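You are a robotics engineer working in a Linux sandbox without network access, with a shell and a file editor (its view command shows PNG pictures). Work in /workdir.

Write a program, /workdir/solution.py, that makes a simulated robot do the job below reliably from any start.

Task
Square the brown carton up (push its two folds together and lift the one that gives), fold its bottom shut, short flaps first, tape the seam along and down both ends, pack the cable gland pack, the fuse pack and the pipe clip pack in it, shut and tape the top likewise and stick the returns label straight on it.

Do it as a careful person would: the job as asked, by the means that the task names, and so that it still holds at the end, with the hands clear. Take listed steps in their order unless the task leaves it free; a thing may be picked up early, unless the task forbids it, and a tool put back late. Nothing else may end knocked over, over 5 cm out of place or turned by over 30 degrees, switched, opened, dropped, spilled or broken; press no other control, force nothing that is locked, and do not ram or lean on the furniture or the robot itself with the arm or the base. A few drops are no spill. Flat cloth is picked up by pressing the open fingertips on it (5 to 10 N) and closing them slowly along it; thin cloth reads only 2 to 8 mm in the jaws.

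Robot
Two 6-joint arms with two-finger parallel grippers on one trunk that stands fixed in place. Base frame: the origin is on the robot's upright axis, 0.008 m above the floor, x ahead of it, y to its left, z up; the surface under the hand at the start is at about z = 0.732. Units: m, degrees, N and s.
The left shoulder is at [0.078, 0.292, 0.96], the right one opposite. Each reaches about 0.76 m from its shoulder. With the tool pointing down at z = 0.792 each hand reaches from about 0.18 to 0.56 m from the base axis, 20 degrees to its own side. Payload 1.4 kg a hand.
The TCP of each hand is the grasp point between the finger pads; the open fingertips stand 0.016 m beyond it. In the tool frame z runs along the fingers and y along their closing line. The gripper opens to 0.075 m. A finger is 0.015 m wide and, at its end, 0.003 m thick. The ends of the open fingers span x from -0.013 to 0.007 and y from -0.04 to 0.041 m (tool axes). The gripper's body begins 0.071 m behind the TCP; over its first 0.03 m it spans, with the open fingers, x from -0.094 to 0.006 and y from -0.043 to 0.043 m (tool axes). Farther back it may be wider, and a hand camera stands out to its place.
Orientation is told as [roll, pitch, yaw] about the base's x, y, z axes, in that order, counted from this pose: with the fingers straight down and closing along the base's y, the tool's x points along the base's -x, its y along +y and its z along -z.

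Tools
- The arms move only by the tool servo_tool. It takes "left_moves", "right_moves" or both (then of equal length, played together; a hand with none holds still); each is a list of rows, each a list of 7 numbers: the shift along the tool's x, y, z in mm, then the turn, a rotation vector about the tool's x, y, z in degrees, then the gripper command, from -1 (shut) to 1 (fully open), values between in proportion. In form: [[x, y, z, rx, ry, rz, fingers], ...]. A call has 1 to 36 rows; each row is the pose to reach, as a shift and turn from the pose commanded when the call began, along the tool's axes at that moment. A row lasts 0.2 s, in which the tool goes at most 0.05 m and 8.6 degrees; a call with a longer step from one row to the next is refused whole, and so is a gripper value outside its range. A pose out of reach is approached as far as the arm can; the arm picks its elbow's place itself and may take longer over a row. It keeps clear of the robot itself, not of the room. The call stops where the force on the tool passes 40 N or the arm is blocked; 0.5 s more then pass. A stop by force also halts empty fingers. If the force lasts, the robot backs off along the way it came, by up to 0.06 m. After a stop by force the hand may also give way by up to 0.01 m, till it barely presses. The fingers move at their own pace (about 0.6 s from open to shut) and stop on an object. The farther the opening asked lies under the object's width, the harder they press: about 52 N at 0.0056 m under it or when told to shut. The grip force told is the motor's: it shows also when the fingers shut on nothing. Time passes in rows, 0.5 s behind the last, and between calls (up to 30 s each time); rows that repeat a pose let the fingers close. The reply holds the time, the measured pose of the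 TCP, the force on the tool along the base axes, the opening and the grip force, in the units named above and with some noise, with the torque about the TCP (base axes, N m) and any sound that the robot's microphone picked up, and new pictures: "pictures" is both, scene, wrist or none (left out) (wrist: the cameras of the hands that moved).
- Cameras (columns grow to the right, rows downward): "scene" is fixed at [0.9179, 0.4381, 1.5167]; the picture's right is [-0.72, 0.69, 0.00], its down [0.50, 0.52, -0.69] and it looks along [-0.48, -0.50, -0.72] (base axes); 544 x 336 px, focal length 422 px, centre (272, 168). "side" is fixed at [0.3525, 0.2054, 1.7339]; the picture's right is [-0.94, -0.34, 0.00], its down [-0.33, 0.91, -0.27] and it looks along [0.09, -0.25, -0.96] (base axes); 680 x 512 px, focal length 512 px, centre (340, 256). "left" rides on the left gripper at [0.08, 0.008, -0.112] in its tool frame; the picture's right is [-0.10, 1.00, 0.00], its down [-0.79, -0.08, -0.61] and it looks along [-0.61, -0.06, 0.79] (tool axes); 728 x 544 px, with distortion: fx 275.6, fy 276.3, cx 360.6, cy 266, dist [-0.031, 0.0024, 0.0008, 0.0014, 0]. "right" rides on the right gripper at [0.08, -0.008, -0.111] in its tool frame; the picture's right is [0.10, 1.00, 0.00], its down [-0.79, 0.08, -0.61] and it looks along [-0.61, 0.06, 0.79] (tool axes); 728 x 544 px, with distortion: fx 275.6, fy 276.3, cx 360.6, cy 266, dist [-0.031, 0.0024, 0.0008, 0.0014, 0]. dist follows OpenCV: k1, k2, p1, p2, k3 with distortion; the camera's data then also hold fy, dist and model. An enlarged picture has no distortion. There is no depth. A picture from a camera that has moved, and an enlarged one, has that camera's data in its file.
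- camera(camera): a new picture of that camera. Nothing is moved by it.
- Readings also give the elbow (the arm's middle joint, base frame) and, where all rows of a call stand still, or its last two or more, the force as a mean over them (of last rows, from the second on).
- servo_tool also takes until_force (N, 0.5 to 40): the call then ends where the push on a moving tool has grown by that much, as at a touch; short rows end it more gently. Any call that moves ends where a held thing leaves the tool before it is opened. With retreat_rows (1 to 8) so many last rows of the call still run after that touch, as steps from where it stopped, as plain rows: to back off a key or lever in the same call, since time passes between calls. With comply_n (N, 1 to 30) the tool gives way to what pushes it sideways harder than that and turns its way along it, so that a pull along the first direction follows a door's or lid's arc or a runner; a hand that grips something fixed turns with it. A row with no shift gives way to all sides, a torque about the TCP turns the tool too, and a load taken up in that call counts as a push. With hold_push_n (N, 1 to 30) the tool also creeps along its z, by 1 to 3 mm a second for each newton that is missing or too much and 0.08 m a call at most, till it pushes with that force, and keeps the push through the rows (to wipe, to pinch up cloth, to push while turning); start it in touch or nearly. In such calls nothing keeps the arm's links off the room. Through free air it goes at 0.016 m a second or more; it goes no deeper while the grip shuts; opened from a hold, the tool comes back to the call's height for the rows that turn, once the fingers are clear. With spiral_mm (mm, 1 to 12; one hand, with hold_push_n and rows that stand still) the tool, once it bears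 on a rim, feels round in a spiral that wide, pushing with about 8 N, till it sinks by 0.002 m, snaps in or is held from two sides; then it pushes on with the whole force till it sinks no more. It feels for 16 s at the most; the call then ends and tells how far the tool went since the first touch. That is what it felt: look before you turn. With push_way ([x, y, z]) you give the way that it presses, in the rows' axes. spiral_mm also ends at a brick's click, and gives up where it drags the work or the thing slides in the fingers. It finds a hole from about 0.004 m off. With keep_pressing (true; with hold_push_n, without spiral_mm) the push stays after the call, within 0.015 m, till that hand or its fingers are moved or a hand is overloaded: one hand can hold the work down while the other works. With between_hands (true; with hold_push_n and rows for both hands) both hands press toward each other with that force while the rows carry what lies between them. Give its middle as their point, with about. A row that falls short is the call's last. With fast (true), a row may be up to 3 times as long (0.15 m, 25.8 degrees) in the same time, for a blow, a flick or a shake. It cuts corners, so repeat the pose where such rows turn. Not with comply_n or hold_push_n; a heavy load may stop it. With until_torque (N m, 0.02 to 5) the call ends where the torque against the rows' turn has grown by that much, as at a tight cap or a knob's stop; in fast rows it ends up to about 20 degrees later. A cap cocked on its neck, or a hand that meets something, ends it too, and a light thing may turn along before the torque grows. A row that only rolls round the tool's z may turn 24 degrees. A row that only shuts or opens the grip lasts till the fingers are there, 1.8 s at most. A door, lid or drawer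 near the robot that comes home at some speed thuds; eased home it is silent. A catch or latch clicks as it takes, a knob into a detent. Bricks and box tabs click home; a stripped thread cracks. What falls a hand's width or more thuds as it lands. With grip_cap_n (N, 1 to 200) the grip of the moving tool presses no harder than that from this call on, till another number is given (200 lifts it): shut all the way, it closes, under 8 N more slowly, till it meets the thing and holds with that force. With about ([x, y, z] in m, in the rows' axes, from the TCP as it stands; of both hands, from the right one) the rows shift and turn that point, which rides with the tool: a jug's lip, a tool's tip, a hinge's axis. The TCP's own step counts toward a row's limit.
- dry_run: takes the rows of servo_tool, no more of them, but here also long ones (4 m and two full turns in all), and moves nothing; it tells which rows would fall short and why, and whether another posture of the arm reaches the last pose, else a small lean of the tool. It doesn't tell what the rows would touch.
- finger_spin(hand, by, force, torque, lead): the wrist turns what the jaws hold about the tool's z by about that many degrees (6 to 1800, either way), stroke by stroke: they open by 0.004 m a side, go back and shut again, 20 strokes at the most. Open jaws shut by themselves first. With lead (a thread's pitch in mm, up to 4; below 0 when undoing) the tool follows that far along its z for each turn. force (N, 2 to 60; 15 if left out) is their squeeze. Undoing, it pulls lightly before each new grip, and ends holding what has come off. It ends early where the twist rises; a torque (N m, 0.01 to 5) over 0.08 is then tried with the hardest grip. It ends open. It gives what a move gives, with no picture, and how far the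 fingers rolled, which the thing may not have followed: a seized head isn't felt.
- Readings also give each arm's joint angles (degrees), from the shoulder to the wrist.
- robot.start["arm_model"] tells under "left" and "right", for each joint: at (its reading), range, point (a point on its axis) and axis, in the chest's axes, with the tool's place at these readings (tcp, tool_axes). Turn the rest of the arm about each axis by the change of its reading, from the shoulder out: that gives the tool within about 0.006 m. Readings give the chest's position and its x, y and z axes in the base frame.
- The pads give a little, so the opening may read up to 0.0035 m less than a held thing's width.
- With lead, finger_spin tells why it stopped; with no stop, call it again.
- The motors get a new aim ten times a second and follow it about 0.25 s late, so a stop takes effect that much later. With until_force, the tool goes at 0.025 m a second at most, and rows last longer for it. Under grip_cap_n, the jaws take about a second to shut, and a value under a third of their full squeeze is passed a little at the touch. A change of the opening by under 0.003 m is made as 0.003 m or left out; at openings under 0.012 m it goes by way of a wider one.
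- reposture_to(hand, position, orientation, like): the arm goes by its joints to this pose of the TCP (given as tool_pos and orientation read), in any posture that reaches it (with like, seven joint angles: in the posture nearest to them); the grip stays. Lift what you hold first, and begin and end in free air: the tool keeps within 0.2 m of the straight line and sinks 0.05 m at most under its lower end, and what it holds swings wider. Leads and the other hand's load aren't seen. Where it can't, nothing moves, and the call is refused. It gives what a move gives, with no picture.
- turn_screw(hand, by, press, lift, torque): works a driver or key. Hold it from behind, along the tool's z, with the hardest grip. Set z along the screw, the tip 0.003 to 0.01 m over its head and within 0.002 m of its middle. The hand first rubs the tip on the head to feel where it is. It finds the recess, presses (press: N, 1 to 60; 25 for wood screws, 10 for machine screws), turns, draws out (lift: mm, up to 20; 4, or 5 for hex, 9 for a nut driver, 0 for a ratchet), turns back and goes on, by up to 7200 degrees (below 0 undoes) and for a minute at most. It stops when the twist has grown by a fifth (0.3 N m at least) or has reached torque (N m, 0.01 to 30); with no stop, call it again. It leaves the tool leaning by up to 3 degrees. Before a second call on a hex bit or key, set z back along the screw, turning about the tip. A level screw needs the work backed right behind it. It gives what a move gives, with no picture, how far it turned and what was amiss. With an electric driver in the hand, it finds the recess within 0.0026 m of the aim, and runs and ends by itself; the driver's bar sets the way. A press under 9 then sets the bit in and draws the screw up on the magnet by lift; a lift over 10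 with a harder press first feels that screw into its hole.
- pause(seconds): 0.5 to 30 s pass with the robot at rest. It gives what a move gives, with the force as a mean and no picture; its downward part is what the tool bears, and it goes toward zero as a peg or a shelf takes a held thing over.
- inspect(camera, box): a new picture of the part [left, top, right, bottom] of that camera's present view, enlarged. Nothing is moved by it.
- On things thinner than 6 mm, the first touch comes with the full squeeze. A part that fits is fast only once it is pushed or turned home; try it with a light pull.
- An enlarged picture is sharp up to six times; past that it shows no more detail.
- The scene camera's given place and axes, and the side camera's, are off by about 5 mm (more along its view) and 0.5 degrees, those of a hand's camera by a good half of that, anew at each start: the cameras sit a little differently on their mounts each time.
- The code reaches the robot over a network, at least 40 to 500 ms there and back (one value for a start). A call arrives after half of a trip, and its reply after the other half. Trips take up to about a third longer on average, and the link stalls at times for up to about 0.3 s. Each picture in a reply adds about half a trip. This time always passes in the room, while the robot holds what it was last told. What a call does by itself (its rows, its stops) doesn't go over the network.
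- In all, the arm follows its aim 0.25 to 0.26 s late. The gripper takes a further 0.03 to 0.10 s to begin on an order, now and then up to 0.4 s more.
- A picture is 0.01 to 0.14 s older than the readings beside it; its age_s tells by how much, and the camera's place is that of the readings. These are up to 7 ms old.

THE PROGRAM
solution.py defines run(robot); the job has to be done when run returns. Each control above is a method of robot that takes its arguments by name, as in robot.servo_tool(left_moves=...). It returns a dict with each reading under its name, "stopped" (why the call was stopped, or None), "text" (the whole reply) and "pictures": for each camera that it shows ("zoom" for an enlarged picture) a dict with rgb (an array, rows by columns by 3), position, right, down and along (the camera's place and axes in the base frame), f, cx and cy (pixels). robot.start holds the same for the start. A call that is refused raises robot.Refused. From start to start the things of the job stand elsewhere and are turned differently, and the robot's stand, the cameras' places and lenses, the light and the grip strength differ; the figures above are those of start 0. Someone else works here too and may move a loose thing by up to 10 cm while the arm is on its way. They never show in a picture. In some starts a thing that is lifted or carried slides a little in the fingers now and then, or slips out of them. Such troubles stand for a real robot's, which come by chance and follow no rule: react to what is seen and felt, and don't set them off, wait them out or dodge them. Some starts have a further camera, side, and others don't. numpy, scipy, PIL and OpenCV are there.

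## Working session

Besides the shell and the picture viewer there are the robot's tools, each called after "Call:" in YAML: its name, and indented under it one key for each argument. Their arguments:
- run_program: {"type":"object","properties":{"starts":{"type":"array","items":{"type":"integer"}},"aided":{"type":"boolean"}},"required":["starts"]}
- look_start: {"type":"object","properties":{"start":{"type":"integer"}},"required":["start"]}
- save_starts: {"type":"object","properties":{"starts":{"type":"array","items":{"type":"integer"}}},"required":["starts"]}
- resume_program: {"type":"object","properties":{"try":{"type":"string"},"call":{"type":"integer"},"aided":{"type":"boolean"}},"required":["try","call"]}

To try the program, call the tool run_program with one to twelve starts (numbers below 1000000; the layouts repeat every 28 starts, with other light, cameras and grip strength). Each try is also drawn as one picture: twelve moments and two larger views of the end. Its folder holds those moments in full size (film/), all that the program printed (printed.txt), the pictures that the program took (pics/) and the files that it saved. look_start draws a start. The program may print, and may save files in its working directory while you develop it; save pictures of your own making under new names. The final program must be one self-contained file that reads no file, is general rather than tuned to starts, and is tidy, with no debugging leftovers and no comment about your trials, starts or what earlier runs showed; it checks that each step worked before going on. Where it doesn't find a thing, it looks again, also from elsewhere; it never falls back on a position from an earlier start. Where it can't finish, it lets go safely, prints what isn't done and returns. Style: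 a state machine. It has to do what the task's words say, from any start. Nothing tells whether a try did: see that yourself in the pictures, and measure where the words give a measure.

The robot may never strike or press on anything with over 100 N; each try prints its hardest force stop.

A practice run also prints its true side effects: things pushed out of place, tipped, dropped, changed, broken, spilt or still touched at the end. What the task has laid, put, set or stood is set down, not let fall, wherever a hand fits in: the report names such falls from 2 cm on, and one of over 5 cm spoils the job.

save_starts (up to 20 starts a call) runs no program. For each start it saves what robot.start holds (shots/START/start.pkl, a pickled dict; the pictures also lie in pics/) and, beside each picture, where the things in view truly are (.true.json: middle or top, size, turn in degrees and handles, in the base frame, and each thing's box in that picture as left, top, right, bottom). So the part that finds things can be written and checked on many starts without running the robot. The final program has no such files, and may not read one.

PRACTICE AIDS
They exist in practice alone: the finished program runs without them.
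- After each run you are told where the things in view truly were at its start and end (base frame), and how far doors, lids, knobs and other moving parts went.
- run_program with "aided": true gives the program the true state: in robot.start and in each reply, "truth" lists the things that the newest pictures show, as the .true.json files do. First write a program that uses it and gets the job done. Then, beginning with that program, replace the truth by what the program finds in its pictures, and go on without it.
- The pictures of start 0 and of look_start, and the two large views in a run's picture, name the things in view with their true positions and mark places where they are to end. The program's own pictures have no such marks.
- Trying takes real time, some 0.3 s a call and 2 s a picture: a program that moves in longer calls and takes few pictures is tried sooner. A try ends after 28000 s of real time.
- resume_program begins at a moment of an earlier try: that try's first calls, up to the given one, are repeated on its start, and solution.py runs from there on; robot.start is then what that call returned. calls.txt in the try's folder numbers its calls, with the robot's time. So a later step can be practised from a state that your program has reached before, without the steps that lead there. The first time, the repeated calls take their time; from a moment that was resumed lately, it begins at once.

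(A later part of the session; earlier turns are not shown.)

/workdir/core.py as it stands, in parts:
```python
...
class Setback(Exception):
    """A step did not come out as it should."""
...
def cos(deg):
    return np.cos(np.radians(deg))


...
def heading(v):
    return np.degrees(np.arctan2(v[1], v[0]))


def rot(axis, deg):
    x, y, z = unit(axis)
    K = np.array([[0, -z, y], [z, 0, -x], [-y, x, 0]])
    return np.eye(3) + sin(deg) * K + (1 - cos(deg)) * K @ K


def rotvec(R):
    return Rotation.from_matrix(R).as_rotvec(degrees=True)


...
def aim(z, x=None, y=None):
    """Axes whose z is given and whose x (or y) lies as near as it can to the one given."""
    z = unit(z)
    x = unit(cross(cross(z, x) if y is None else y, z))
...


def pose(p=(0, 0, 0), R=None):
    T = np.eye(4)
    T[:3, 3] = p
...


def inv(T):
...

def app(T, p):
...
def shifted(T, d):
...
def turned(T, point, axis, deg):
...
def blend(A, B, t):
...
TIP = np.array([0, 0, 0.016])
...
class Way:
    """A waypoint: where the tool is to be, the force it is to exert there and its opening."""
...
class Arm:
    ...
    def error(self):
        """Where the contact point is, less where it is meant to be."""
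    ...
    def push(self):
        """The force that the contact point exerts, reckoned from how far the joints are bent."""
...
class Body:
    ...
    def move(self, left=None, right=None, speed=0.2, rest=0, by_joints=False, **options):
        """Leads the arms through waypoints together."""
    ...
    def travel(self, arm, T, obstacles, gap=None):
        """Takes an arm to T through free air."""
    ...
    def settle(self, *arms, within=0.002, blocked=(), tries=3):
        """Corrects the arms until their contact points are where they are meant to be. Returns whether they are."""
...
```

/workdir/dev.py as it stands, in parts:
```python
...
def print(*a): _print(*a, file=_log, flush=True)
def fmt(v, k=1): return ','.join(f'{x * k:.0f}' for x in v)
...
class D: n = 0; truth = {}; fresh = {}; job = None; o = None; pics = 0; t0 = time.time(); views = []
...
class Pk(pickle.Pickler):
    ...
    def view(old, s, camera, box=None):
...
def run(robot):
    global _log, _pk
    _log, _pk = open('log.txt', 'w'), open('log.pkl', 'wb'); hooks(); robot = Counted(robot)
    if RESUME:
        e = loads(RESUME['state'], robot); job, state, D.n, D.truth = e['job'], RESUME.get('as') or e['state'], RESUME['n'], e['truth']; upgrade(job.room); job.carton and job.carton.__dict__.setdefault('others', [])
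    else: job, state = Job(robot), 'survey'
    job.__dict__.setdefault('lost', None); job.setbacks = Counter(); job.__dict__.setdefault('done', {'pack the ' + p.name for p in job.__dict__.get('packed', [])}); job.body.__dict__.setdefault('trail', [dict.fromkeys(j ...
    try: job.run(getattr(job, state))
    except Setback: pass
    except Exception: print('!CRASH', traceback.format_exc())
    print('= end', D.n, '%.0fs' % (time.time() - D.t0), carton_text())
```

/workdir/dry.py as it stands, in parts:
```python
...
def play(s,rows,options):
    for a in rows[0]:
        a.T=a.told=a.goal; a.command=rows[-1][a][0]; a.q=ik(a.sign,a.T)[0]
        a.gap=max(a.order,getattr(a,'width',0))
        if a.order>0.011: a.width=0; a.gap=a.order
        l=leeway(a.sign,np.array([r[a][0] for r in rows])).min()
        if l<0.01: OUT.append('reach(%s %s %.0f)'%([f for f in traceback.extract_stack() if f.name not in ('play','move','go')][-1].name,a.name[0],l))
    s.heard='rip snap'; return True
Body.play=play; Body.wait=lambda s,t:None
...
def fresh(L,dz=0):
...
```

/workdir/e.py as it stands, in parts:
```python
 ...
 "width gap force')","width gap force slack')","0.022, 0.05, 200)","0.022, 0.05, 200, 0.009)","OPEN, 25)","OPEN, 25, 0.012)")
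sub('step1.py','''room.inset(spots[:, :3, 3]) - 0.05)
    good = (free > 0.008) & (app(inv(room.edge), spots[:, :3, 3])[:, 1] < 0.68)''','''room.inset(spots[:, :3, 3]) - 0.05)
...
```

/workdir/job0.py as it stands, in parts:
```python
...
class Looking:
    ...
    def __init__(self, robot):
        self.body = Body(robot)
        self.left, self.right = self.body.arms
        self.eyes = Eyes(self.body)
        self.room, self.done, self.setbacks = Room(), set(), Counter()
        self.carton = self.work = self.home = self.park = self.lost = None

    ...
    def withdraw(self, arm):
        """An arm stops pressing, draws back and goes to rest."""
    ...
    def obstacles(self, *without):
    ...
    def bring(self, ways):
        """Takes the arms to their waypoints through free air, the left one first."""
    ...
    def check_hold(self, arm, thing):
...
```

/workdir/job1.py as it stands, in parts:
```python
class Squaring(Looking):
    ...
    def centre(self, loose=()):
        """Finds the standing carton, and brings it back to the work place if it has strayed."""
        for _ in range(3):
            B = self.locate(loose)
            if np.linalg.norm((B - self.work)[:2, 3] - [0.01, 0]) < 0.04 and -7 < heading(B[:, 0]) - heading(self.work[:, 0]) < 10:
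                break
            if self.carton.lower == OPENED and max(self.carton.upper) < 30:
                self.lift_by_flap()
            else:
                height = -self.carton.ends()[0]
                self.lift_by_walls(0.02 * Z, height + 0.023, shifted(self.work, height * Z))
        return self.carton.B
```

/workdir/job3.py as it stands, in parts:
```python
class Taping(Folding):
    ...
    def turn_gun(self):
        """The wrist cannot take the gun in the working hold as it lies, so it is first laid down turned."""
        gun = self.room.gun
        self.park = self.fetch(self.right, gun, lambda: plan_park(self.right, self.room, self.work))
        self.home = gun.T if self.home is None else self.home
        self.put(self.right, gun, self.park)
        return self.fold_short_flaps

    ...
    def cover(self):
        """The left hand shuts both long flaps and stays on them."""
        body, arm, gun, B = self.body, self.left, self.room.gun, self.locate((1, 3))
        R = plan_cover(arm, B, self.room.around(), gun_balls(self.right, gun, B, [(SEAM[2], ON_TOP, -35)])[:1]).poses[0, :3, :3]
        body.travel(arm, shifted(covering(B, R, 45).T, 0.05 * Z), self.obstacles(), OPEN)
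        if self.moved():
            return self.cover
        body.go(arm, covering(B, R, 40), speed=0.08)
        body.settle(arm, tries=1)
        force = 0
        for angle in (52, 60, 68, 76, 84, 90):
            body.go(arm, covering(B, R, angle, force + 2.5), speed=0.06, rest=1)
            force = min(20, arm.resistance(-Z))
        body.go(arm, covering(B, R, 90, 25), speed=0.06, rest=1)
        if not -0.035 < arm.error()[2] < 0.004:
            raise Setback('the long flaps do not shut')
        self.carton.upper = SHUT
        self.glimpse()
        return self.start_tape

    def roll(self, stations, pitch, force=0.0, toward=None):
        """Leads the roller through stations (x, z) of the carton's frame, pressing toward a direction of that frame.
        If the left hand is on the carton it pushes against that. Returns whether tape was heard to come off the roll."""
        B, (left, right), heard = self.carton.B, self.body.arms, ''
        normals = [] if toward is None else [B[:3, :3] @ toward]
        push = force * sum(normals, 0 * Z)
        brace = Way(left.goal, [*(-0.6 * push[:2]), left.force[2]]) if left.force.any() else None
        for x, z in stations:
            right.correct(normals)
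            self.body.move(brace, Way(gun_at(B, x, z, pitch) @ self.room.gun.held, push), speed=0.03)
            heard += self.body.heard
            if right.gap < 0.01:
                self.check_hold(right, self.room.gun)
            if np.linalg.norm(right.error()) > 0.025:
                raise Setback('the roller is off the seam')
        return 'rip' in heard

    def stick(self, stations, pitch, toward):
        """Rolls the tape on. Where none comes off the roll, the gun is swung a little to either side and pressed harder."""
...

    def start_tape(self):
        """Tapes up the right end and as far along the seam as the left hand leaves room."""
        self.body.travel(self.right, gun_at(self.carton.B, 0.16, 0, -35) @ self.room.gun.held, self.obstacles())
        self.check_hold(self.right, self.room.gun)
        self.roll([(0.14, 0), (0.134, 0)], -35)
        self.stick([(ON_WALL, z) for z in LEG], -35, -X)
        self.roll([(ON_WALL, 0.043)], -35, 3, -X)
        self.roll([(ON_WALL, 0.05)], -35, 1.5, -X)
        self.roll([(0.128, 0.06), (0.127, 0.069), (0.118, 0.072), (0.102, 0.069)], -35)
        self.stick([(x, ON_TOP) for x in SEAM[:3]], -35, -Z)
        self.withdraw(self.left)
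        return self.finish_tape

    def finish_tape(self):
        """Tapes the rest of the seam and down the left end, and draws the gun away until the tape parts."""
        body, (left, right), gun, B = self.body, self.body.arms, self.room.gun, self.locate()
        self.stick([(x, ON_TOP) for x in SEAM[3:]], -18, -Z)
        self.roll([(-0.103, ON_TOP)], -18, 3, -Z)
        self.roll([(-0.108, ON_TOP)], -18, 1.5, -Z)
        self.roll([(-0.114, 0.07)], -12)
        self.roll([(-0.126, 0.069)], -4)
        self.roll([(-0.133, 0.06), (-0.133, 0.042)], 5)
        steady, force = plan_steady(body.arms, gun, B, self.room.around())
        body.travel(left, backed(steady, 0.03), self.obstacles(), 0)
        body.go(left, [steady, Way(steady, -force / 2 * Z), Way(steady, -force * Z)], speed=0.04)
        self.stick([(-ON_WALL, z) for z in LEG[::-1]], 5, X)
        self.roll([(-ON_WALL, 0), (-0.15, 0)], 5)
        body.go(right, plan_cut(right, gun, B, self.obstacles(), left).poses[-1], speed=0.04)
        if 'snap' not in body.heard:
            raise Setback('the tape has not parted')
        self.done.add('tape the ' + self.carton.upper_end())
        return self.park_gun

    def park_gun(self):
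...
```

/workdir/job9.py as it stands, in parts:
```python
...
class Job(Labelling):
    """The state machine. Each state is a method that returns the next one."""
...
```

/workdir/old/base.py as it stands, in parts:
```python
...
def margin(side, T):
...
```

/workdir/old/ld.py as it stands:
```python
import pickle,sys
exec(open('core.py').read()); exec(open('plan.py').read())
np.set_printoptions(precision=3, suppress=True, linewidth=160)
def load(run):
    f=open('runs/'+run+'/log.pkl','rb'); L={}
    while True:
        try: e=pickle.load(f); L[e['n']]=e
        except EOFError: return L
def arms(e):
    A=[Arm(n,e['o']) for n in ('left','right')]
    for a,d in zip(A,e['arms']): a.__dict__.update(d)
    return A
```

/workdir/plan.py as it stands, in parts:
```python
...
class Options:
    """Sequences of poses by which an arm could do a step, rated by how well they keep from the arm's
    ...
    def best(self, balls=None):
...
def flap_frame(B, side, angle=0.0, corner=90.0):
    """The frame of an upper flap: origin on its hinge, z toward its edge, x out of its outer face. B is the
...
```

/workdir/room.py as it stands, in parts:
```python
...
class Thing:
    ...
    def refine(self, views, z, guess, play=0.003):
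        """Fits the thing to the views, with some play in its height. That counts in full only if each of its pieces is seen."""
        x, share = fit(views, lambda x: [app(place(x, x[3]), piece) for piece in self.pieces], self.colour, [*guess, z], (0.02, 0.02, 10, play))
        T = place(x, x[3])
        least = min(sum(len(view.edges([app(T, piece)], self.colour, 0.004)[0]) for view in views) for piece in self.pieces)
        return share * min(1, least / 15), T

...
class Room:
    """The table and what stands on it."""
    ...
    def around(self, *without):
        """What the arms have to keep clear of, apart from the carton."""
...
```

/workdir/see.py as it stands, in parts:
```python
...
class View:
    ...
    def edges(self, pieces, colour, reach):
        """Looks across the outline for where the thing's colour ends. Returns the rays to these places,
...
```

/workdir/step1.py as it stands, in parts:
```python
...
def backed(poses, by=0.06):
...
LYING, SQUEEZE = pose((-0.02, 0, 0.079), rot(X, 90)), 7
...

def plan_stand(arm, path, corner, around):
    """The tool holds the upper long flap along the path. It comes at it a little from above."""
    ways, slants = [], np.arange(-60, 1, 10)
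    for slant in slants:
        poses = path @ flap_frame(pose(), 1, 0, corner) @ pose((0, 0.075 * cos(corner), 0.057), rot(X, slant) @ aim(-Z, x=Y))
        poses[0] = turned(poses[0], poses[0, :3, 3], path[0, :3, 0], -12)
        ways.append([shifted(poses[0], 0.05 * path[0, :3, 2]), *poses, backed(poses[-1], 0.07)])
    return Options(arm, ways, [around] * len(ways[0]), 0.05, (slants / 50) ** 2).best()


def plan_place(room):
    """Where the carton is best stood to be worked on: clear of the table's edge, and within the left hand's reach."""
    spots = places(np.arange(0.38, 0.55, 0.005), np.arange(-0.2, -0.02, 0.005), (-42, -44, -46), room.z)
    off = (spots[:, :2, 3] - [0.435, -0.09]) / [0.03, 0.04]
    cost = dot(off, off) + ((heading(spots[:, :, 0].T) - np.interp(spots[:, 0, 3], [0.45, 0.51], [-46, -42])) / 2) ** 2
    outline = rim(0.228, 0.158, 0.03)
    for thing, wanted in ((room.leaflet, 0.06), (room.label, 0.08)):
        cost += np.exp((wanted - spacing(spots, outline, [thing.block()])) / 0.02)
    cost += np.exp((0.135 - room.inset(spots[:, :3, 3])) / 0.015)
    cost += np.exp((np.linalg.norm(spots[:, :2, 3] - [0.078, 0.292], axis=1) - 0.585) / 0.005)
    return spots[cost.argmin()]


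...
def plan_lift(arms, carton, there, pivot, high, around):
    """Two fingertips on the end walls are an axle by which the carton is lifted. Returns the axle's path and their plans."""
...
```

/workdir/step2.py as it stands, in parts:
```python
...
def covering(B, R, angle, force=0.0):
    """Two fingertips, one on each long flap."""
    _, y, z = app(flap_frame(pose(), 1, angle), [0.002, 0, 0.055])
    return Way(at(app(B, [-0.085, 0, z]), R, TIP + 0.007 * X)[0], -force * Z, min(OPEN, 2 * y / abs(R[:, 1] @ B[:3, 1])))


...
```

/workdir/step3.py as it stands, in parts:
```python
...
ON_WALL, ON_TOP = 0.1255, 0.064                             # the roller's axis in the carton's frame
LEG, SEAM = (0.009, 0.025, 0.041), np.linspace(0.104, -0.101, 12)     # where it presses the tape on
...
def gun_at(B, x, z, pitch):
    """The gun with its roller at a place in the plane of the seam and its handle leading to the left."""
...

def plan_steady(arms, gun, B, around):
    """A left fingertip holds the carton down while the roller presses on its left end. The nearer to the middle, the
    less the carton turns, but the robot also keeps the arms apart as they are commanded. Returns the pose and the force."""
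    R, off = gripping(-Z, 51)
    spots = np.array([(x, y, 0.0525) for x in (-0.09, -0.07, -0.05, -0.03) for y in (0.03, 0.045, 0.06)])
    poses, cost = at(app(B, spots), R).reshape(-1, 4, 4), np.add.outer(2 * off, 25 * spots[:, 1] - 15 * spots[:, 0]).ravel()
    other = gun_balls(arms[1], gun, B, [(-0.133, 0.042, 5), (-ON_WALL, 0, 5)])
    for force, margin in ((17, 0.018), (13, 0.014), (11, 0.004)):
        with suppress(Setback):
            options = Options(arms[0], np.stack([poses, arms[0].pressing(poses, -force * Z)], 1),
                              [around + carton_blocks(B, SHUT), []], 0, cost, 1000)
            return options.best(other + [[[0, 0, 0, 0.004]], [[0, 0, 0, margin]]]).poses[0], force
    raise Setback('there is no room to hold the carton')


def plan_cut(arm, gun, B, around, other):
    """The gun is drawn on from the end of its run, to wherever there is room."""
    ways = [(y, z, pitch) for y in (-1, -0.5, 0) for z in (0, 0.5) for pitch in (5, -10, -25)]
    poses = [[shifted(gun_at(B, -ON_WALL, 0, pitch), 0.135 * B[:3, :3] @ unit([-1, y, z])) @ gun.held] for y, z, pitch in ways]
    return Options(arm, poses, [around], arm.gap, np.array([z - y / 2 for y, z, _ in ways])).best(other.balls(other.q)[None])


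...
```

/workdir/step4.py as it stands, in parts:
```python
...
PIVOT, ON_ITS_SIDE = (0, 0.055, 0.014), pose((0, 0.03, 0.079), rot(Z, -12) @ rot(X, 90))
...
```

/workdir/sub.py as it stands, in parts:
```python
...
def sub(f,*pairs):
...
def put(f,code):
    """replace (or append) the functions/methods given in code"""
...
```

```bash
cd /workdir && python3 - <<'E'
from sub import *
put('step1.py','''
def plan_stand(arm, path, corner, around):
    """The tool holds the upper long flap along the path. It comes at it a little from above."""
    ways, choices = [], np.array([(slant, dip) for slant in range(-60, 1, 10) for dip in (12, 20)])
    for slant, dip in choices:
        poses = path @ flap_frame(pose(), 1, 0, corner) @ pose((0, 0.075 * cos(corner), 0.057), rot(X, slant) @ aim(-Z, x=Y))
        poses[0] = turned(poses[0], poses[0, :3, 3], path[0, :3, 0], -dip)
        ways.append([shifted(poses[0], 0.05 * path[0, :3, 2]), *poses, backed(poses[-1], 0.07)])
    return Options(arm, ways, [around] * len(ways[0]), 0.05, (choices[:, 0] / 50) ** 2 + (choices[:, 1] - 12) / 6).best()
''')
E
./da 71,69,8,90,304; W=150 ./rg 110_71 20 145 | cut -c1-170 | grep -v "^  .* travel" | head -70
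```

```text
71 st0:4.5 ;69 st0:3.6 asidep2;8 st0:6.3 ;90 st0:5.0 st1:3.4;304 st0:3.2 ;
 20 travel l 374,-67,880 e 3,-0,-3 F -0,0,1 g 0 
 22 travel l 290,-179,871 e 1,0,-1 F -1,0,1 g 0 
 24 travel l 231,-64,866 e 0,-1,1 F -0,-0,-0 g 0 
 26 travel l 292,13,911 e -2,1,-2 F -1,1,0 g 0 
 28 travel l 299,236,1021 e -0,0,-1 F 0,0,0 g 0 
 30 travel l 292,385,1022 e -0,0,-0 F 0,0,-0 g 0 
 32 travel r 284,-210,868 e 0,1,-1 F -0,1,-3 g 0 
 34 travel r 341,-191,874 e -0,-1,2 F -1,-0,-1 g 0 
 36 travel r 225,-171,911 e -0,-0,-0 F 0,1,0 g 0 
 38 travel r 269,-91,904 e -1,-0,0 F 0,-1,-1 g 0 
 40 travel r 314,-334,957 e -1,2,1 F -0,-0,4 g 0 
 42 travel r 268,-244,851 e -1,-1,-1 F 2,3,-3 g 0 
 44 travel r 289,-356,937 e -0,1,-0 F -1,-2,1 g 0 
 46 travel r 341,-163,869 e 2,1,-2 F 0,-0,1 g 0 
 48 travel r 136,-129,927 e -2,-2,1 F -0,-0,0 g 0 
 50 travel r 298,-235,1022 e -1,1,-0 F 0,-0,-0 g 0 
 52 travel r 293,-384,1021 e 1,1,-1 F -0,0,0 g 0 
 54 travel r 130,-457,898 e -1,-0,-1 F -1,-0,-1 g 0 
~ 55 tape gun True 1 share 0.92 121,-517, -8 92,-513,779, -7.0
= 55 arrange 177s wall 2 @303,-188,756 y-136 t0
~ 57 carton False 2 share 0.98 False 357,-135,751, -136.0
 58 travel l 260,20,998 e -1,-0,-1 F -0,0,1 g 0 
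~ 59 carton False 1 share 0.91 False 357,-135,751, -136.0
 60 travel l 293,-95,879 e 2,1,-1 F -0,-1,-2 g 0 
~ 61 carton True 2 share 0.91 298,-190, -136 357,-135,751, -136.0
 62 travel l 344,121,821 e -0,-1,-1 F 0,1,2 g 75 
~ 65 cable gland pack True 3 share 0.98 359,110, 141 362,109,770, 141.0
 66 fetch l 345,121,812 e -1,0,-1 F 1,-0,-2 g 75 
 67 fetch l 359,111,765 e -0,1,-0 F 1,-0,-1 g 75 
 68 grip l 361,110,766 e 2,-0,0 F 1,-0,-2 g 53 
 69 fetch l 357,112,786 e -2,2,-2 F -1,1,4 g 53 
~ 70 hold -2,0,-2, 0,0,0, 356,113,784 361,114,787, 1
 71 travel l 596,300,793 e -4,-0,-2 F -0,0,1 g 53 
~ 72 hold -1,0,-0, 0,0,0, 595,300,792 598,299,798, 1
 73 put l 599,300,783 e -1,-0,1 F 0,0,-1 g 53 
 74 put l 598,300,767 e -2,-0,-2 F 0,0,-1 g 53 
 75 release l 599,299,763 e -3,-0,-5 F 0,0,-0 g 53 
 76 grip l 600,299,764 e -2,-0,-4 F -0,0,-0 g 75 
 77 release l 579,306,820 e -3,1,-4 F -1,0,2 g 75 
~ 80 cable gland pack True 3 share 0.67 595,301, 166 601,299,770, 165.0
 81 travel l 323,-92,788 e 3,0,-2 F -0,-1,-3 g 0 
 82 travel r 275,-289,789 e -1,-2,-2 F -0,1,-4 g 0 
 83 slide l 321,-89,756 e 1,4,-3 F -0,-1,-8 g 0 | r 274,-289,758 e -1,-1,-3 F -0,0,-7 g 0 
 84 slide l 295,-49,757 e -12,13,-3 F -1,3,-5 g 0 | r 383,-252,758 e 30,6,-3 F 0,-0,-0 g 0 
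 85 slide l 295,-49,795 e 0,1,-2 F 0,1,2 g 0 | r 382,-252,798 e -1,-0,-0 F 0,-0,1 g 0 
~ 89 carton True 4 share 0.95 300,-155, -120 342,-89,751, -120.0
 90 travel l 308,-55,789 e -1,1,-1 F 0,0,0 g 0 
 91 travel r 293,-258,793 e 1,-3,2 F -0,1,-5 g 0 
 92 slide l 309,-55,756 e -0,1,-3 F 0,0,-6 g 0 | r 291,-257,758 e -1,-3,-3 F -0,0,-8 g 0 
 93 slide l 345,-66,757 e 24,-6,-3 F 1,-1,-3 g 0 | r 366,-263,758 e 27,-3,-3 F 1,-0,-1 g 0 
 94 slide l 345,-63,795 e -0,2,-2 F 0,0,2 g 0 | r 364,-263,797 e -2,0,-1 F 0,-1,5 g 0 
~ 98 carton True 4 share 0.94 345,-165, -114 380,-95,751, -114.0
= 98 square 242s wall 2 @350,-164,756 y-114 t0
 99 travel l 430,15,791 e -1,-1,-3 F 0,1,3 g 0 
 100 travel r 266,-352,795 e -0,-0,-1 F 0,-0,1 g 11 
~ 104 carton True 4 share 0.96 345,-164, -114 380,-95,751, -114.0
!SHORT 105 right row 5 row 5: the arm would meet the robots body; short by 0.003 m and 0.0 degrees
!SETBACK 107 an arm has met something [square:1882, squeeze:1870, move:389, play:2466, play:432]
 108 come_away l 431,15,754 e -1,-0,0 F 0,0,0 g 0 | r 264,-351,758 e -0,0,0 F 0,-0,0 g 11 
 109 retrace l 431,15,754 e -1,-0,0 F 0,0,0 g 0 | r 264,-351,758 e -0,0,0 F 0,-0,0 g 11 
 110 retrace l 430,15,792 e -1,-1,-1 F -0,1,2 g 0 | r 265,-351,797 e -0,1,2 F -0,-1,2 g 11 
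 111 travel r 304,-299,1022 e -3,1,0 F -1,-0,4 g 0 
 112 travel l 305,299,1023 e -3,-1,1 F -0,1,-1 g 0 
= 112 arrange 256s wall 2 @350,-164,756 y-114 t0
~ 115 carton True 3 share 0.97 346,-164, -114 380,-95,751, -114.0
= 115 square 259s wall 2 @350,-164,756 y-114 t0
 116 travel l 434,17,795 e 2,1,2 F 0,-1,-1 g 0 
 117 travel r 267,-350,793 e -1,1,-3 F -0,-1,2 g 6 
~ 121 carton True 4 share 0.90 345,-164, -114 380,-95,751, -114.0
 122 squeeze l 433,16,754 e 1,0,1 F -0,-1,-2 g 0 | r 265,-349,757 e -1,0,1 F 1,0,-1 g 6 
```

```bash
cd /workdir && cat rl.py; grep -n "^= " runs/110_start74/log.txt | awk '{print $2,$3}' | tr '\n' ';'; echo; grep "^= " runs/110_start27/log.txt | awk '{print $2,$3}' | tr '\n' ';'; echo; grep "^= " runs/110_start73/log.txt | awk '{print $2,$3}' | tr '\n' ';'; ./rips 110_74 110_73 110_68 110_27
```

```text
"""rl.py RUN_start from to: roller in the carton's frame"""
import sys; A=sys.argv[1:]; sys.argv=sys.argv[:1]
exec(open('ld.py').read())
def rl(run,a,b):
    run=run.replace('_','_start'); recs=[r for r in mk.records(run) if r[0]!='view']; L=open('runs/%s/log.txt'%run).read(); o=[]
    for k,n,bb in recs:
        if k=='move' and a<=n<=b:
            c=[m for m in re.finditer(r'~ (\d+) carton (0\.\d+|1\.0) \d+ share \S+ (\S+) y(\S+)',L) if int(m[1])<n][-1]
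            B=pose(np.array(eval(c[3]))/1000,rot(Z,float(c[4]))); r=loads(bb)['arms'][1]; l=re.search(r'\n  %d .*'%n,L)[0]
            o.append('%d %s F%s%s'%(n%100,fmt(app(inv(B)@r.T,r.contact),1000),fmt(B[:3,:3].T@r.push()),' RIP'*l.endswith('rip')))
    print(run,' | '.join(o))
while A: rl(A[0],int(A[1]),int(A[2])); A=A[3:]
0 survey;6 measure;53 arrange;90 square;122 stand;138 stand;138 turn_gun;157 fold_short_flaps;186 fold_long_flaps;238 take_gun;254 cover;272 start_tape;291 finish_tape;316 park_gun;330 turn_over;330 turn;352 turn;352 stand;373 stand;373 take_pack;388 stow_pack;409 take_pack;423 stow_pack;445 take_pack;494 stow_pack;515 take_pack;515 fold_short_flaps;543 fold_long_flaps;595 take_gun;609 cover;627 start_tape;645 finish_tape;670 park_gun;683 return_gun;702 take_label;724 lay_label;734 press_label;748 check_label;end 758;
0 survey;6 measure;52 arrange;100 square;132 stand;150 stand;150 turn_gun;178 fold_short_flaps;207 fold_long_flaps;259 take_gun;273 cover;291 start_tape;318 take_gun;334 cover;352 start_tape;382 finish_tape;496 take_gun;512 cover;530 start_tape;626 take_gun;641 cover;659 start_tape;694 take_gun;710 take_gun;728 take_gun;746 take_gun;end 764;
0 survey;6 measure;54 arrange;66 square;98 stand;119 stand;119 turn_gun;145 fold_short_flaps;174 fold_long_flaps;225 take_gun;241 cover;259 start_tape;346 take_gun;361 cover;379 start_tape;457 take_gun;471 cover;489 start_tape;528 finish_tape;566 park_gun;582 turn_over;582 turn;599 turn;605 turn;605 stand;626 stand;626 take_pack;641 stow_pack;662 take_pack;677 stow_pack;695 take_pack;790 stow_pack;809 take_pack;809 fold_short_flaps;837 fold_long_flaps;887 take_gun;904 cover;922 start_tape;940 finish_tape;981 park_gun;997 return_gun;1022 take_label;1049 take_label;1076 take_label;1098 lay_label;1108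 press_label;1122 check_label;end 1132;110_74  s272:..RRR......RRR f291:RRRRRRRR......RRR..<snap316> s627:..RRR......RRR f645:RRRRRRRR......RRR..<snap670>
110_73  s259:....................R.R........!<snap325> s379:..RR...........<snap397>..R........!<snap435> s489:..RR...R.............R.......R....R f528:....R.RR.......R.RRRR......RRR..<snap566> s922:..RRR......RRR f940:RRRRRRRR......R.................<snap978>R..<snap981>
110_68 ! s463:...RRR......RRR f482:RRRRRRRR......RRR..!<snap528>(r537)<snap541> s623:..RRR......RRR f641:RRRRRRRR......R.................R..<snap682> s1039:..RRR......RRR f1057:RRRRRRRR......R.................<snap1095>R..<snap1098>
110_27  s291:! s352:......R.......R.R......RRR f382:.R.R.R.R.R.R.......R.R......!<snap450> s530:.......................R.R......R.!<snap583> s659:...!
```

```bash
cd /workdir && cat step4.py job4.py; head -n -2 t2.py > t2c.py; python3 t2c.py
```

```text
# ---------------------------------------------------------------- turning the carton over and packing it

PIVOT, ON_ITS_SIDE = (0, 0.055, 0.014), pose((0, 0.03, 0.079), rot(Z, -12) @ rot(X, 90))
FLOOR = -0.045
Berth = namedtuple('Berth', 'across lean height')
BERTHS = {'cable gland pack': Berth(0.039, 20, 0), 'pipe clip pack': Berth(-0.032, -10, 0), 'fuse pack': Berth(0.004, 0, 0.039)}


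def packing_holds(pack):
    return pack_holds(pack, (-50, -40, -30), pack.size[0] / 2 - 0.022)


def way_in(B, pack, held):
    """Poses of the tool from above the open carton down to a pack's berth. The hand only just fits in: it goes
    down midway between the end walls, and leans to lay the pack to one side."""
    across, lean, height = BERTHS[pack.name]
    facing, tilt = rot(Z, heading(-held[:, 0])), np.degrees(np.arccos(-held[2, 2]))
    corners = cuboid(pack.size, pack.middle)
    outline = np.vstack([corners, app(held, [(-0.096, 0, -0.05), (0.099, 0, -0.134)])])

    def tool(least_tilt, up):
        R = rot(X, lean) @ rot(Y, min(0, tilt - least_tilt)) @ facing
        along = outline @ R[0]
        return pose((0.002 - (along.max() + along.min()) / 2, across - min(up, 0.045) * sin(lean),
                     FLOOR + height + up - (corners @ R[2]).min()), R) @ held

    return B @ [tool(60, 0.19 - height), tool(53, 0.11 - height), tool(42, 0.045), tool(40, 0)]


def plan_packing(arm, room, pack, carton):
    holds, around = packing_holds(pack), room.around(*room.packs)
    ways = [way_in(carton.B, pack, held) for held in holds.held]
    cost = Options(arm, ways, [around] * 4, pack.size[1], holds.cost + 6 * (holds.held[:, 2, 2] + cos(45)) ** 2).rating
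    cost = rate_holds(arm, pack.T @ holds.taken, room.around(pack) + carton.blocks(), OPEN, cost)
    if cost.min() > 6:
        raise Setback('the %s lies awkwardly' % pack.name)
    return holds.taken[cost.argmin()], holds.held[cost.argmin()], None


class Packing(Taping):
    """Turning the carton over and filling it."""

    def turn_over(self):
        """From here on the carton's frame points to its top."""
        self.carton = Carton(self.carton.B @ pose(R=rot(X, 180)), 180 - self.carton.corner, OPENED, SHUT)
        return self.turn

    def turn(self):
        """Lifted off its middle, the carton swings round by a quarter turn."""
        distance, angle = apart(self.carton.B, self.work @ ON_ITS_SIDE)
        if distance < 0.035 and angle < 12:
            return self.stand
        self.lift_by_walls(PIVOT, 0.185 if angle > 60 else 0.16, self.work @ ON_ITS_SIDE)
        return self.turn

    def take_pack(self):
        arm, room = self.left, self.room
        pack = next((pack for pack in room.packs if 'pack the ' + pack.name not in self.done), None)
        if pack is None:
            return self.fold_short_flaps
        self.centre()
        try:
            plan_packing(arm, room, pack, self.carton)
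        except Setback:
            self.put_aside(pack, app(self.carton.B, rim(0.3, 0.24, FLOOR)))
        self.fetch(arm, pack, lambda: plan_packing(arm, room, pack, self.carton))
        return self.stow_pack

    def stow_pack(self):
        body, arm, B = self.body, self.left, self.carton.B
        pack = next(pack for pack in self.room.packs if pack.held is not None)
        self.rest(self.right, self.obstacles(), 10)
        body.travel(arm, way_in(B, pack, pack.held)[0], self.obstacles())
        self.check_hold(arm, pack)
        if self.moved():
            return self.stow_pack
        poses = list(way_in(B, pack, pack.held))
        for k, T in enumerate(poses[:-1]):
            body.go(arm, T, speed=0.06)
            if np.linalg.norm(arm.error()) > 0.018:
                body.go(arm, poses[k::-1], speed=0.06)
                raise Setback('the hand does not go into the carton')
            body.settle(arm, tries=2)
        body.go(arm, [poses[-1], Way(poses[-1], -1.5 * Z)], speed=0.04)
        if arm.error()[2] > 0.02:
            body.go(arm, poses[::-1], speed=0.06)
            raise Setback('the %s does not go down into the carton' % pack.name)
        arm.carry()
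        pack.T, pack.held = arm.T @ inv(pack.held), None
        body.go(arm, arm.goal)
        body.grip(arm, pack.size[1] + 0.007)
        body.go(arm, poses[-2::-1], speed=0.06)
        if not self.inside(pack):
            raise Setback('the %s is not in the carton' % pack.name)
        return self.take_pack

    def inside(self, pack):
        """Looks into the carton from above, and counts a pack as packed if it shows there."""
        self.rest(self.left, self.obstacles(), -20)
        self.look_at(self.right, app(self.carton.B, 0.03 * X), (0.33, 0.38), 0.97)
        amount = self.eyes.view('right').read(pack.colour, app(self.carton.B, grid((-0.1, -0.07), (0.1, 0.07), 0.005, 0)))[0]
        if amount.sum() * 0.005 ** 2 > 0.15 * pack.size[0] * pack.size[1]:
            self.done.add('pack the ' + pack.name)
        return 'pack the ' + pack.name in self.done
093_34@299 l -6/21 r 39/-55 ; 093_34@323 l 3/-31 r 43/55 ; 093_47@304 l -11/18 r 39/-56 ; 093_47@327 l -3/31 r 41/-50 ; 094_58@397 l -15/18 r 48/-44 SLIP; 094_64@232 l -10/19 r 54/-60 ; 094_64@385 l -19/13 r 67/-27 SLIP; 094_64@409 l -12/20 r 55/-42 SLIP; 103_64@385 l -18/13 r 30/53 SLIP; 103_64@409 l -11/35 r 21/56 ; 104_70@347 l -11/18 r 29/51 ; 104_72@274 l 10/-39 r 24/-41 ; 110_57@555 l -18/10 r 23/-58 SLIP; 110_57@577 l -13/16 r 36/61 ; 110_68@569 l 0/-46 r 24/-55 ; 110_68@713 l -7/31 r 36/56 SLIP; 110_68@738 l -23/5 r 29/49 ; 110_69@376 l -0/42 r 29/-55 ; 110_73@591 l -18/18 r 38/56 SLIP; 110_74@338 l -15/20 r 33/53 
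```

```bash
cd /workdir && for a in "110_57 553 562" "110_68 712 720" "110_73 590 612" "110_74 337 351"; do W=150 ./rg $a "travel" c | cut -c1-190; echo; done
```

```text
~ 553 carton 0.6724409448818898 4 share 0.67 428,-143,878 y-46.0 c91 0,0,0,0 # wall 88 bbf=90 fbf=90 ftf=2 lbf=90 rbf=90 @430,-141,876 y-46 t90
 554 settle l 291,-79,863 e -1,1,-1 F 2,-1,-1 g 0 | r 486,-280,863 e 0,2,-1 F 1,-0,-2 g 0 # wall 88 bbf=90 fbf=90 ftf=2 lbf=90 rbf=90 @430,-141,876 y-
 555 lead l 308,-99,866 e -1,-1,2 F 6,-7,-5 g 0 | r 470,-265,864 e 2,-1,0 F 1,1,-1 g 0 # wall 88 bbf=90 fbf=90 ftf=2 lbf=90 rbf=90 @430,-141,876 y-46 
 556 lead l 309,-98,865 e -0,-0,1 F 6,-7,-4 g 0 | r 469,-264,864 e 1,0,0 F -1,2,-1 g 0 # wall 88 bbf=90 fbf=90 lbf=90 rbf=90 @430,-141,876 y-46 t90 
 557 lead l 310,-98,866 e 0,-0,2 F 9,-11,-4 g 0 | r 469,-263,864 e 0,1,-0 F -4,5,-1 g 0 # wall 88 bbf=90 fbf=90 lbf=90 rbf=90 @429,-141,876 y-46 t90 
 558 lead l 318,-111,972 e 9,-14,35 F 2,-0,0 g 0 | r 455,-249,941 e -13,15,4 F -1,0,-1 g 0 # wall 88 bbf=90 fbf=90 lbf=90 rbf=90 @372,-193,828 y-50 t1
 559 lead l 287,-76,938 e -1,0,2 F 1,-0,-1 g 0 | r 489,-283,940 e -0,3,4 F -1,-1,-1 g 0 # wall 88 bbf=90 fbf=90 lbf=90 rbf=90 @372,-193,828 y-50 t180 
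!SETBACK 559 the carton has slipped from between the hands [turn:2199, lift_by_walls:1950, lead:1940]
 560 come_away l 287,-76,939 e -1,1,2 F 0,0,-0 g 0 | r 489,-283,940 e -0,3,4 F -1,-1,-1 g 0 # wall 88 bbf=90 fbf=90 lbf=90 rbf=90 @372,-193,828 y-50 t
 561 retrace l 287,-76,939 e -1,1,2 F 0,0,-0 g 0 | r 489,-283,940 e -0,3,4 F -1,-1,-1 g 0 # wall 88 bbf=90 fbf=90 lbf=90 rbf=90 @372,-193,828 y-50 t18

 712 settle l 298,-38,858 e 1,-1,3 F 2,-3,-3 g 0 # wall 88 bbf=90 fbf=90 lbf=90 rbf=90 @444,-82,864 y-38 t90 
 713 lead l 314,-52,852 e -3,1,-3 F 3,-4,-3 g 0 | r 497,-198,851 e 0,-2,-4 F -1,1,-0 g 0 # wall 88 bbf=90 fbf=90 lbf=90 rbf=90 @444,-81,864 y-39 t90 
 714 lead l 315,-51,852 e -2,1,-3 F 5,-6,-3 g 0 | r 496,-197,851 e -1,-1,-4 F -3,2,0 g 0 # wall 88 bbf=90 fbf=90 lbf=90 rbf=90 @443,-81,864 y-38 t90 
 715 lead l 316,-51,852 e -0,2,-3 F 7,-7,-3 g 0 | r 495,-197,851 e -2,-0,-4 F -5,5,0 g 0 # wall 88 bbf=90 fbf=90 lbf=90 rbf=90 @440,-82,864 y-37 t90 
 716 lead l 317,-54,932 e -0,-1,5 F 5,-3,1 g 0 | r 496,-196,925 e -0,-0,-3 F -6,4,1 g 0 # wall 88 bbf=90 fbf=90 lbf=90 rbf=90 @385,-150,860 y-38 t138 
 717 lead l 380,6,955 e 7,-15,27 F -4,5,3 g 0 | r 477,-154,932 e -19,20,5 F 0,1,1 g 0 # wall 87 bbf=90 fbf=90 lbf=90 rbf=90 @434,-96,816 y-45 t180 
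 718 lead l 355,46,927 e -3,-1,-1 F -4,5,4 g 0 | r 510,-198,930 e -1,1,3 F 0,-0,-0 g 0 # wall 87 bbf=90 fbf=90 lbf=90 rbf=90 @434,-96,816 y-45 t180 
!SETBACK 718 the carton has slipped from between the hands [turn:2199, lift_by_walls:1950, lead:1940]
 719 come_away l 355,45,927 e -3,-1,-1 F -4,6,4 g 0 | r 510,-198,930 e -1,1,3 F 0,-0,-0 g 0 # wall 87 bbf=90 fbf=90 lbf=90 rbf=90 @434,-96,816 y-45 t1
 720 retrace l 355,45,927 e -3,-1,-1 F -4,6,4 g 0 | r 510,-198,930 e -1,1,3 F 0,-0,-0 g 0 # wall 87 bbf=90 fbf=90 lbf=90 rbf=90 @434,-96,816 y-45 t180

 590 settle l 307,-31,849 e -0,-1,1 F -2,2,3 g 0 | r 525,-206,847 e 0,-0,-1 F -0,0,-0 g 0 # wall 90 bbf=90 fbf=90 ftf=2 lbf=90 rbf=90 @440,-72,864 y-3
 591 lead l 326,-48,848 e -0,-3,0 F -0,-0,0 g 0 | r 505,-191,846 e -1,-1,-2 F 0,1,-0 g 0 # wall 90 bbf=90 fbf=90 lbf=90 rbf=90 @440,-72,864 y-38 t90 
 592 lead l 326,-48,848 e 0,-2,-0 F 1,-1,1 g 0 | r 503,-189,846 e -3,0,-2 F -2,2,-0 g 0 # wall 90 bbf=90 fbf=90 lbf=90 rbf=90 @440,-71,864 y-38 t90 
 593 lead l 327,-49,849 e 0,-4,1 F 4,-4,1 g 0 | r 502,-189,848 e -3,1,0 F -5,5,-0 g 0 # wall 90 bbf=90 fbf=90 lbf=90 rbf=90 @442,-70,865 y-39 t91 
 594 lead l 339,-58,950 e 13,-12,29 F -2,4,4 g 0 | r 484,-171,924 e -22,19,3 F -1,-1,2 g 0 # wall 90 bbf=90 fbf=90 lbf=90 rbf=90 @450,-83,816 y-63 t18
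 595 lead l 305,-27,919 e 2,-0,-2 F -7,8,6 g 0 | r 527,-207,921 e -2,2,1 F -0,-1,-0 g 0 # wall 90 bbf=90 fbf=90 lbf=90 rbf=90 @450,-83,893 y-63 t180 
!SETBACK 595 the carton has slipped from between the hands [turn:2199, lift_by_walls:1950, lead:1940]
 596 come_away l 304,-28,919 e 1,-1,-2 F -6,7,5 g 0 | r 527,-207,921 e -2,2,1 F -0,-1,-0 g 0 # wall 90 bbf=90 fbf=90 lbf=90 rbf=90 @450,-83,893 y-63 t
 597 retrace l 304,-28,919 e 1,-1,-2 F -6,7,5 g 0 | r 527,-207,921 e -2,2,1 F -0,-1,-0 g 0 # wall 90 bbf=90 fbf=90 lbf=90 rbf=90 @450,-83,893 y-63 t18
= 599 turn 996s wall 90 fbf=90 rbf=90 @450,-83,816 y-63 t180
~ 605 carton 0.0 4 share 0.36 449,-76,862 y-38.5 c90 0,0,0,0 # wall 90 bbf=90 fbf=90 lbf=90 @450,-83,816 y-63 t180
~ 605 carton 0.7581967213114754 4 share 0.76 457,-87,815 y-63.9 c90 0,0,0,0 # wall 90 bbf=90 fbf=90 lbf=90 @450,-83,816 y-63 t180
~ 605 carton 0.0 4 share 0.38 472,-69,862 y-38.5 c90 0,0,0,0 # wall 90 bbf=90 fbf=90 lbf=90 @450,-83,816 y-63 t180
= 605 turn 1006s wall 90 bbf=90 fbf=90 lbf=90 @450,-83,816 y-63 t180
= 605 stand 1006s wall 90 bbf=90 fbf=90 lbf=90 @450,-83,816 y-63 t180
~ 612 carton 0.8321299638989169 4 share 0.83 457,-86,815 y-64.0 c90 0,0,0,0 # wall 90 fbf=90 lbf=90 rbf=90 @450,-83,816 y-63 t180

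 337 settle l 283,-29,862 e 1,1,-1 F -0,0,2 g 0 # wall 87 bbf=90 fbf=90 ftf=2 lbf=90 rbf=90 @428,-84,875 y-41 t90 
 338 lead l 299,-47,859 e -2,-0,-5 F 3,-4,-3 g 0 | r 475,-200,859 e 2,-0,-4 F -1,0,0 g 0 # wall 87 bbf=90 fbf=90 lbf=90 rbf=90 @428,-83,875 y-41 t90 
 339 lead l 300,-46,858 e -1,-0,-5 F 5,-5,-2 g 0 | r 474,-199,859 e 1,1,-4 F -3,2,0 g 0 # wall 88 bbf=90 fbf=90 lbf=90 rbf=90 @428,-83,875 y-41 t90 
 340 lead l 300,-47,858 e -1,-1,-5 F 7,-7,-1 g 0 | r 473,-198,860 e 0,2,-3 F -6,4,0 g 0 # wall 88 bbf=90 fbf=90 lbf=90 rbf=90 @422,-85,876 y-39 t90 
 341 lead l 300,-49,936 e -1,-2,0 F 4,-2,2 g 0 | r 474,-198,933 e 1,2,-3 F -6,4,1 g 0 # wall 88 bbf=90 fbf=90 lbf=90 rbf=90 @365,-152,878 y-42 t123 
 342 lead l 382,19,933 e -2,-1,-2 F 3,-5,1 g 0 | r 507,-172,935 e 1,2,-1 F -4,6,1 g 0 # wall 88 bbf=90 fbf=90 lbf=90 rbf=90 @456,-74,866 y-59 t166 
 343 lead l 383,22,883 e -1,1,-1 F 3,-6,2 g 0 | r 504,-172,887 e -2,3,2 F -4,6,0 g 0 # wall 88 bbf=90 fbf=90 lbf=90 rbf=90 @466,-66,828 y-59 t180 
 344 lead l 382,23,878 e -2,2,-6 F -1,-1,3 g 0 | r 504,-173,882 e -2,1,-3 F -2,3,-0 g 0 # wall 88 bbf=90 fbf=90 lbf=90 rbf=90 @465,-66,828 y-59 t180 
 345 lead l 382,24,878 e -2,3,-7 F -1,0,2 g 0 | r 505,-174,878 e -1,0,-6 F -1,0,-0 g 0 # wall 87 bbf=90 fbf=90 lbf=90 rbf=90 @464,-66,828 y-59 t180 
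 346 lead l 370,42,883 e -0,-0,-2 F -5,5,5 g 0 | r 516,-193,884 e -3,3,-1 F -0,-1,0 g 0 # wall 87 bbf=90 fbf=90 lbf=90 rbf=90 @464,-66,828 y-59 t180 
```

```bash
cd /workdir && cat > e.py <<'E'
from sub import *
sub('room.py',"That counts in full only if each of its pieces is seen.","That counts in full only if more than one piece is seen.",
"""        least = min(sum(len(view.edges([app(T, piece)], self.colour, 0.004)[0]) for view in views) for piece in self.pieces)
        return share * min(1, least / 15), T""",
"""        seen = sorted(sum(len(view.edges([app(T, piece)], self.colour, 0.004)[0]) for view in views) for piece in self.pieces)
        return share * min(1, seen[-2:][0] / 15), T""")
sub('step2.py',"app(B, [-0.085, 0, z])","app(B, [-0.068, 0, z])")
sub('step3.py',"(-ON_WALL, 0, 5)])","(-ON_WALL, LEG[0], 5)])","gun_at(B, -ON_WALL, 0, pitch)","gun_at(B, -ON_WALL, LEG[0], pitch)",
"def plan_steady(arms, gun, B, around):","def plan_steady(arms, gun, B, around, wary):",
"    for force, margin in ((17, 0.018), (13, 0.014), (11, 0.004)):","    for force, margin in ((17, 0.018 + wary), (13, 0.014 + wary), (11, 0.004 + wary), (8, 0.004)):",
"""less the carton turns, but the robot also keeps the arms apart as they are commanded. Returns the pose and the force.""",
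"""less the carton turns, but the robot also keeps the arms apart as they are commanded, for which `wary` adds to the
    margin. Returns the pose and the force.""")
sub('job3.py',"covering(B, R, 90, 25)","covering(B, R, 90, 24)","-0.6 * push[:2]","-0.7 * push[:2]",
"""        return 'rip' in heard""","""        self.torn |= 'snap' in heard
        return 'rip' in heard""",
"plan_steady(body.arms, gun, B, self.room.around())","plan_steady(body.arms, gun, B, self.room.around(), 0.008 * self.setbacks['finish_tape'])",
"""        self.roll([(-ON_WALL, 0), (-0.15, 0)], 5)
""","""        self.roll([(-ON_WALL, LEG[0]), (-0.135, LEG[0])], 5)
        self.withdraw(left)
        self.roll([(-0.15, LEG[0])], 5)
""",
"""            raise Setback('the tape has not parted')
""","""            raise Setback('the tape has not parted')
        if self.torn and self.setbacks['finish_tape'] < 2:
            raise Setback('the tape has torn on the way')
""",
"""            self.withdraw(self.left)
            self.put(self.right""","""            self.put(self.right""")
put('job3.py','''
    def start_tape(self):
        """Tapes up the right end and as far along the seam as the left hand leaves room. The roller tells if the carton gives way."""
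        self.body.travel(self.right, gun_at(self.carton.B, 0.16, LEG[0], -35) @ self.room.gun.held, self.obstacles())
        self.check_hold(self.right, self.room.gun)
        self.roll([(0.14, LEG[0]), (0.134, LEG[0])], -35)
        self.torn = False
        self.stick([(ON_WALL, z) for z in LEG], -35, -X)
        self.roll([(ON_WALL, 0.043)], -35, 3, -X)
        self.carton.B = self.carton.B @ pose(min(0, self.right.error() @ self.carton.B[:3, 0] + 0.004) * X)
        self.roll([(ON_WALL, 0.05)], -35, 1.5, -X)
        self.roll([(0.128, 0.06), (0.127, 0.069), (0.118, 0.072), (0.102, 0.069)], -35)
        self.stick([(x, ON_TOP) for x in SEAM[:3]], -35, -Z)
        self.withdraw(self.left)
        return self.finish_tape
''')
sub('job0.py',"self.room, self.done, self.setbacks = Room(), set(), Counter()","self.room, self.done, self.setbacks, self.torn = Room(), set(), Counter(), False")
sub('step1.py',"""    cost += np.exp((np.linalg.norm(spots[:, :2, 3] - [0.078, 0.292], axis=1) - 0.585) / 0.005)
    return spots[cost.argmin()]""","""    return spots[(cost + np.exp(overreach(spots) / 0.005)).argmin()]""",
"def plan_place(room):",'''def overreach(spots):
    """How much farther places are from the left shoulder than suits its hand."""
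    return np.linalg.norm(spots[..., :2, 3] - [0.078, 0.292], axis=-1) - 0.585


def plan_place(room):''')
sub('job1.py',"""            if np.linalg.norm((B - self.work)[:2, 3] - [0.01, 0]) < 0.04 and -7 < heading(B[:, 0]) - heading(self.work[:, 0]) < 10:
""","""            off, turn = np.linalg.norm((B - self.work)[:2, 3] - [0.01, 0]), heading(B[:, 0]) - heading(self.work[:, 0])
            if off < 0.04 and -6 < turn < 10 and overreach(B) < max(0.015, overreach(self.work) + 0.012):
""")
sub('dev.py',"job.__dict__.setdefault('lost', None);","job.__dict__.setdefault('lost', None); job.__dict__.setdefault('torn', False);")
sub('dry.py',"job.__dict__.setdefault('lost', None);","job.__dict__.setdefault('lost', None); job.torn=False;","s.heard='rip snap'","s.heard='rip'+' snap'*(traceback.extract_stack()[-4].name=='finish_tape' and traceback.extract_stack()[-3].name=='go')")
E
python3 e.py; python3 dry.py 110_start66 turn_gun; ./da 27,22,69,57
cat > x1.py <<'E'
def exp(self):
    body, carton = self.body, self.carton
    path, plans = plan_lift(body.arms, carton, self.work @ ON_ITS_SIDE, PIVOT, self.room.z + 0.185, self.room.around())
    self.bring({arm: Way(plan.poses[0], gap=0) for arm, plan in zip(body.arms, plans)})
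    body.settle(*body.arms)
    ref = {k: np.array(t['centre']) for k, t in D.fresh.items() if 'carton' in k}; B0 = carton.B
    def show(tag):
        ks = [k for k in ref if k in D.fresh]; a = np.array([ref[k] for k in ks]); b = np.array([D.fresh[k]['centre'] for k in ks])
        R = Rotation.align_vectors(b - b.mean(0), a - a.mean(0))[0].as_matrix(); M = pose(b.mean(0) - R @ a.mean(0), R)
        print('X', tag, len(ks), fmt(B0[:3, :3].T @ rotvec(R)), *[fmt(app(inv(M @ B0) @ arm.T, TIP), 1000) + ' F' + fmt(B0[:3, :3].T @ arm.push()) for arm in body.arms])
    def lead(k, t, squeeze, lift=0.0, speed=0.06):
        body.move(*(Way(blend(plan.poses[k - 1], plan.poses[k], t), arm.sign * squeeze * path[k][:3, 0] + lift * Z) for arm, plan in zip(body.arms, plans)), speed=speed); show('%d %.1f' % (k, t))
    for s in (0, 3, SQUEEZE): lead(1, 1, s)
    for t in np.arange(1, 7) / 6: lead(2, t, SQUEEZE, 0.5, 0.04)
    for t in (0.5, 1): lead(3, t, SQUEEZE, 0.5, 0.04)
Job.exp = exp
E
python3 mk.py 110_start73 turn as=exp x1.py
```

```text
check_label ok 6s st1:0.9
27 slide1 asidep2;22 ;69 st0:3.6 asidep2;57 ;
resume 110_start73 582
```

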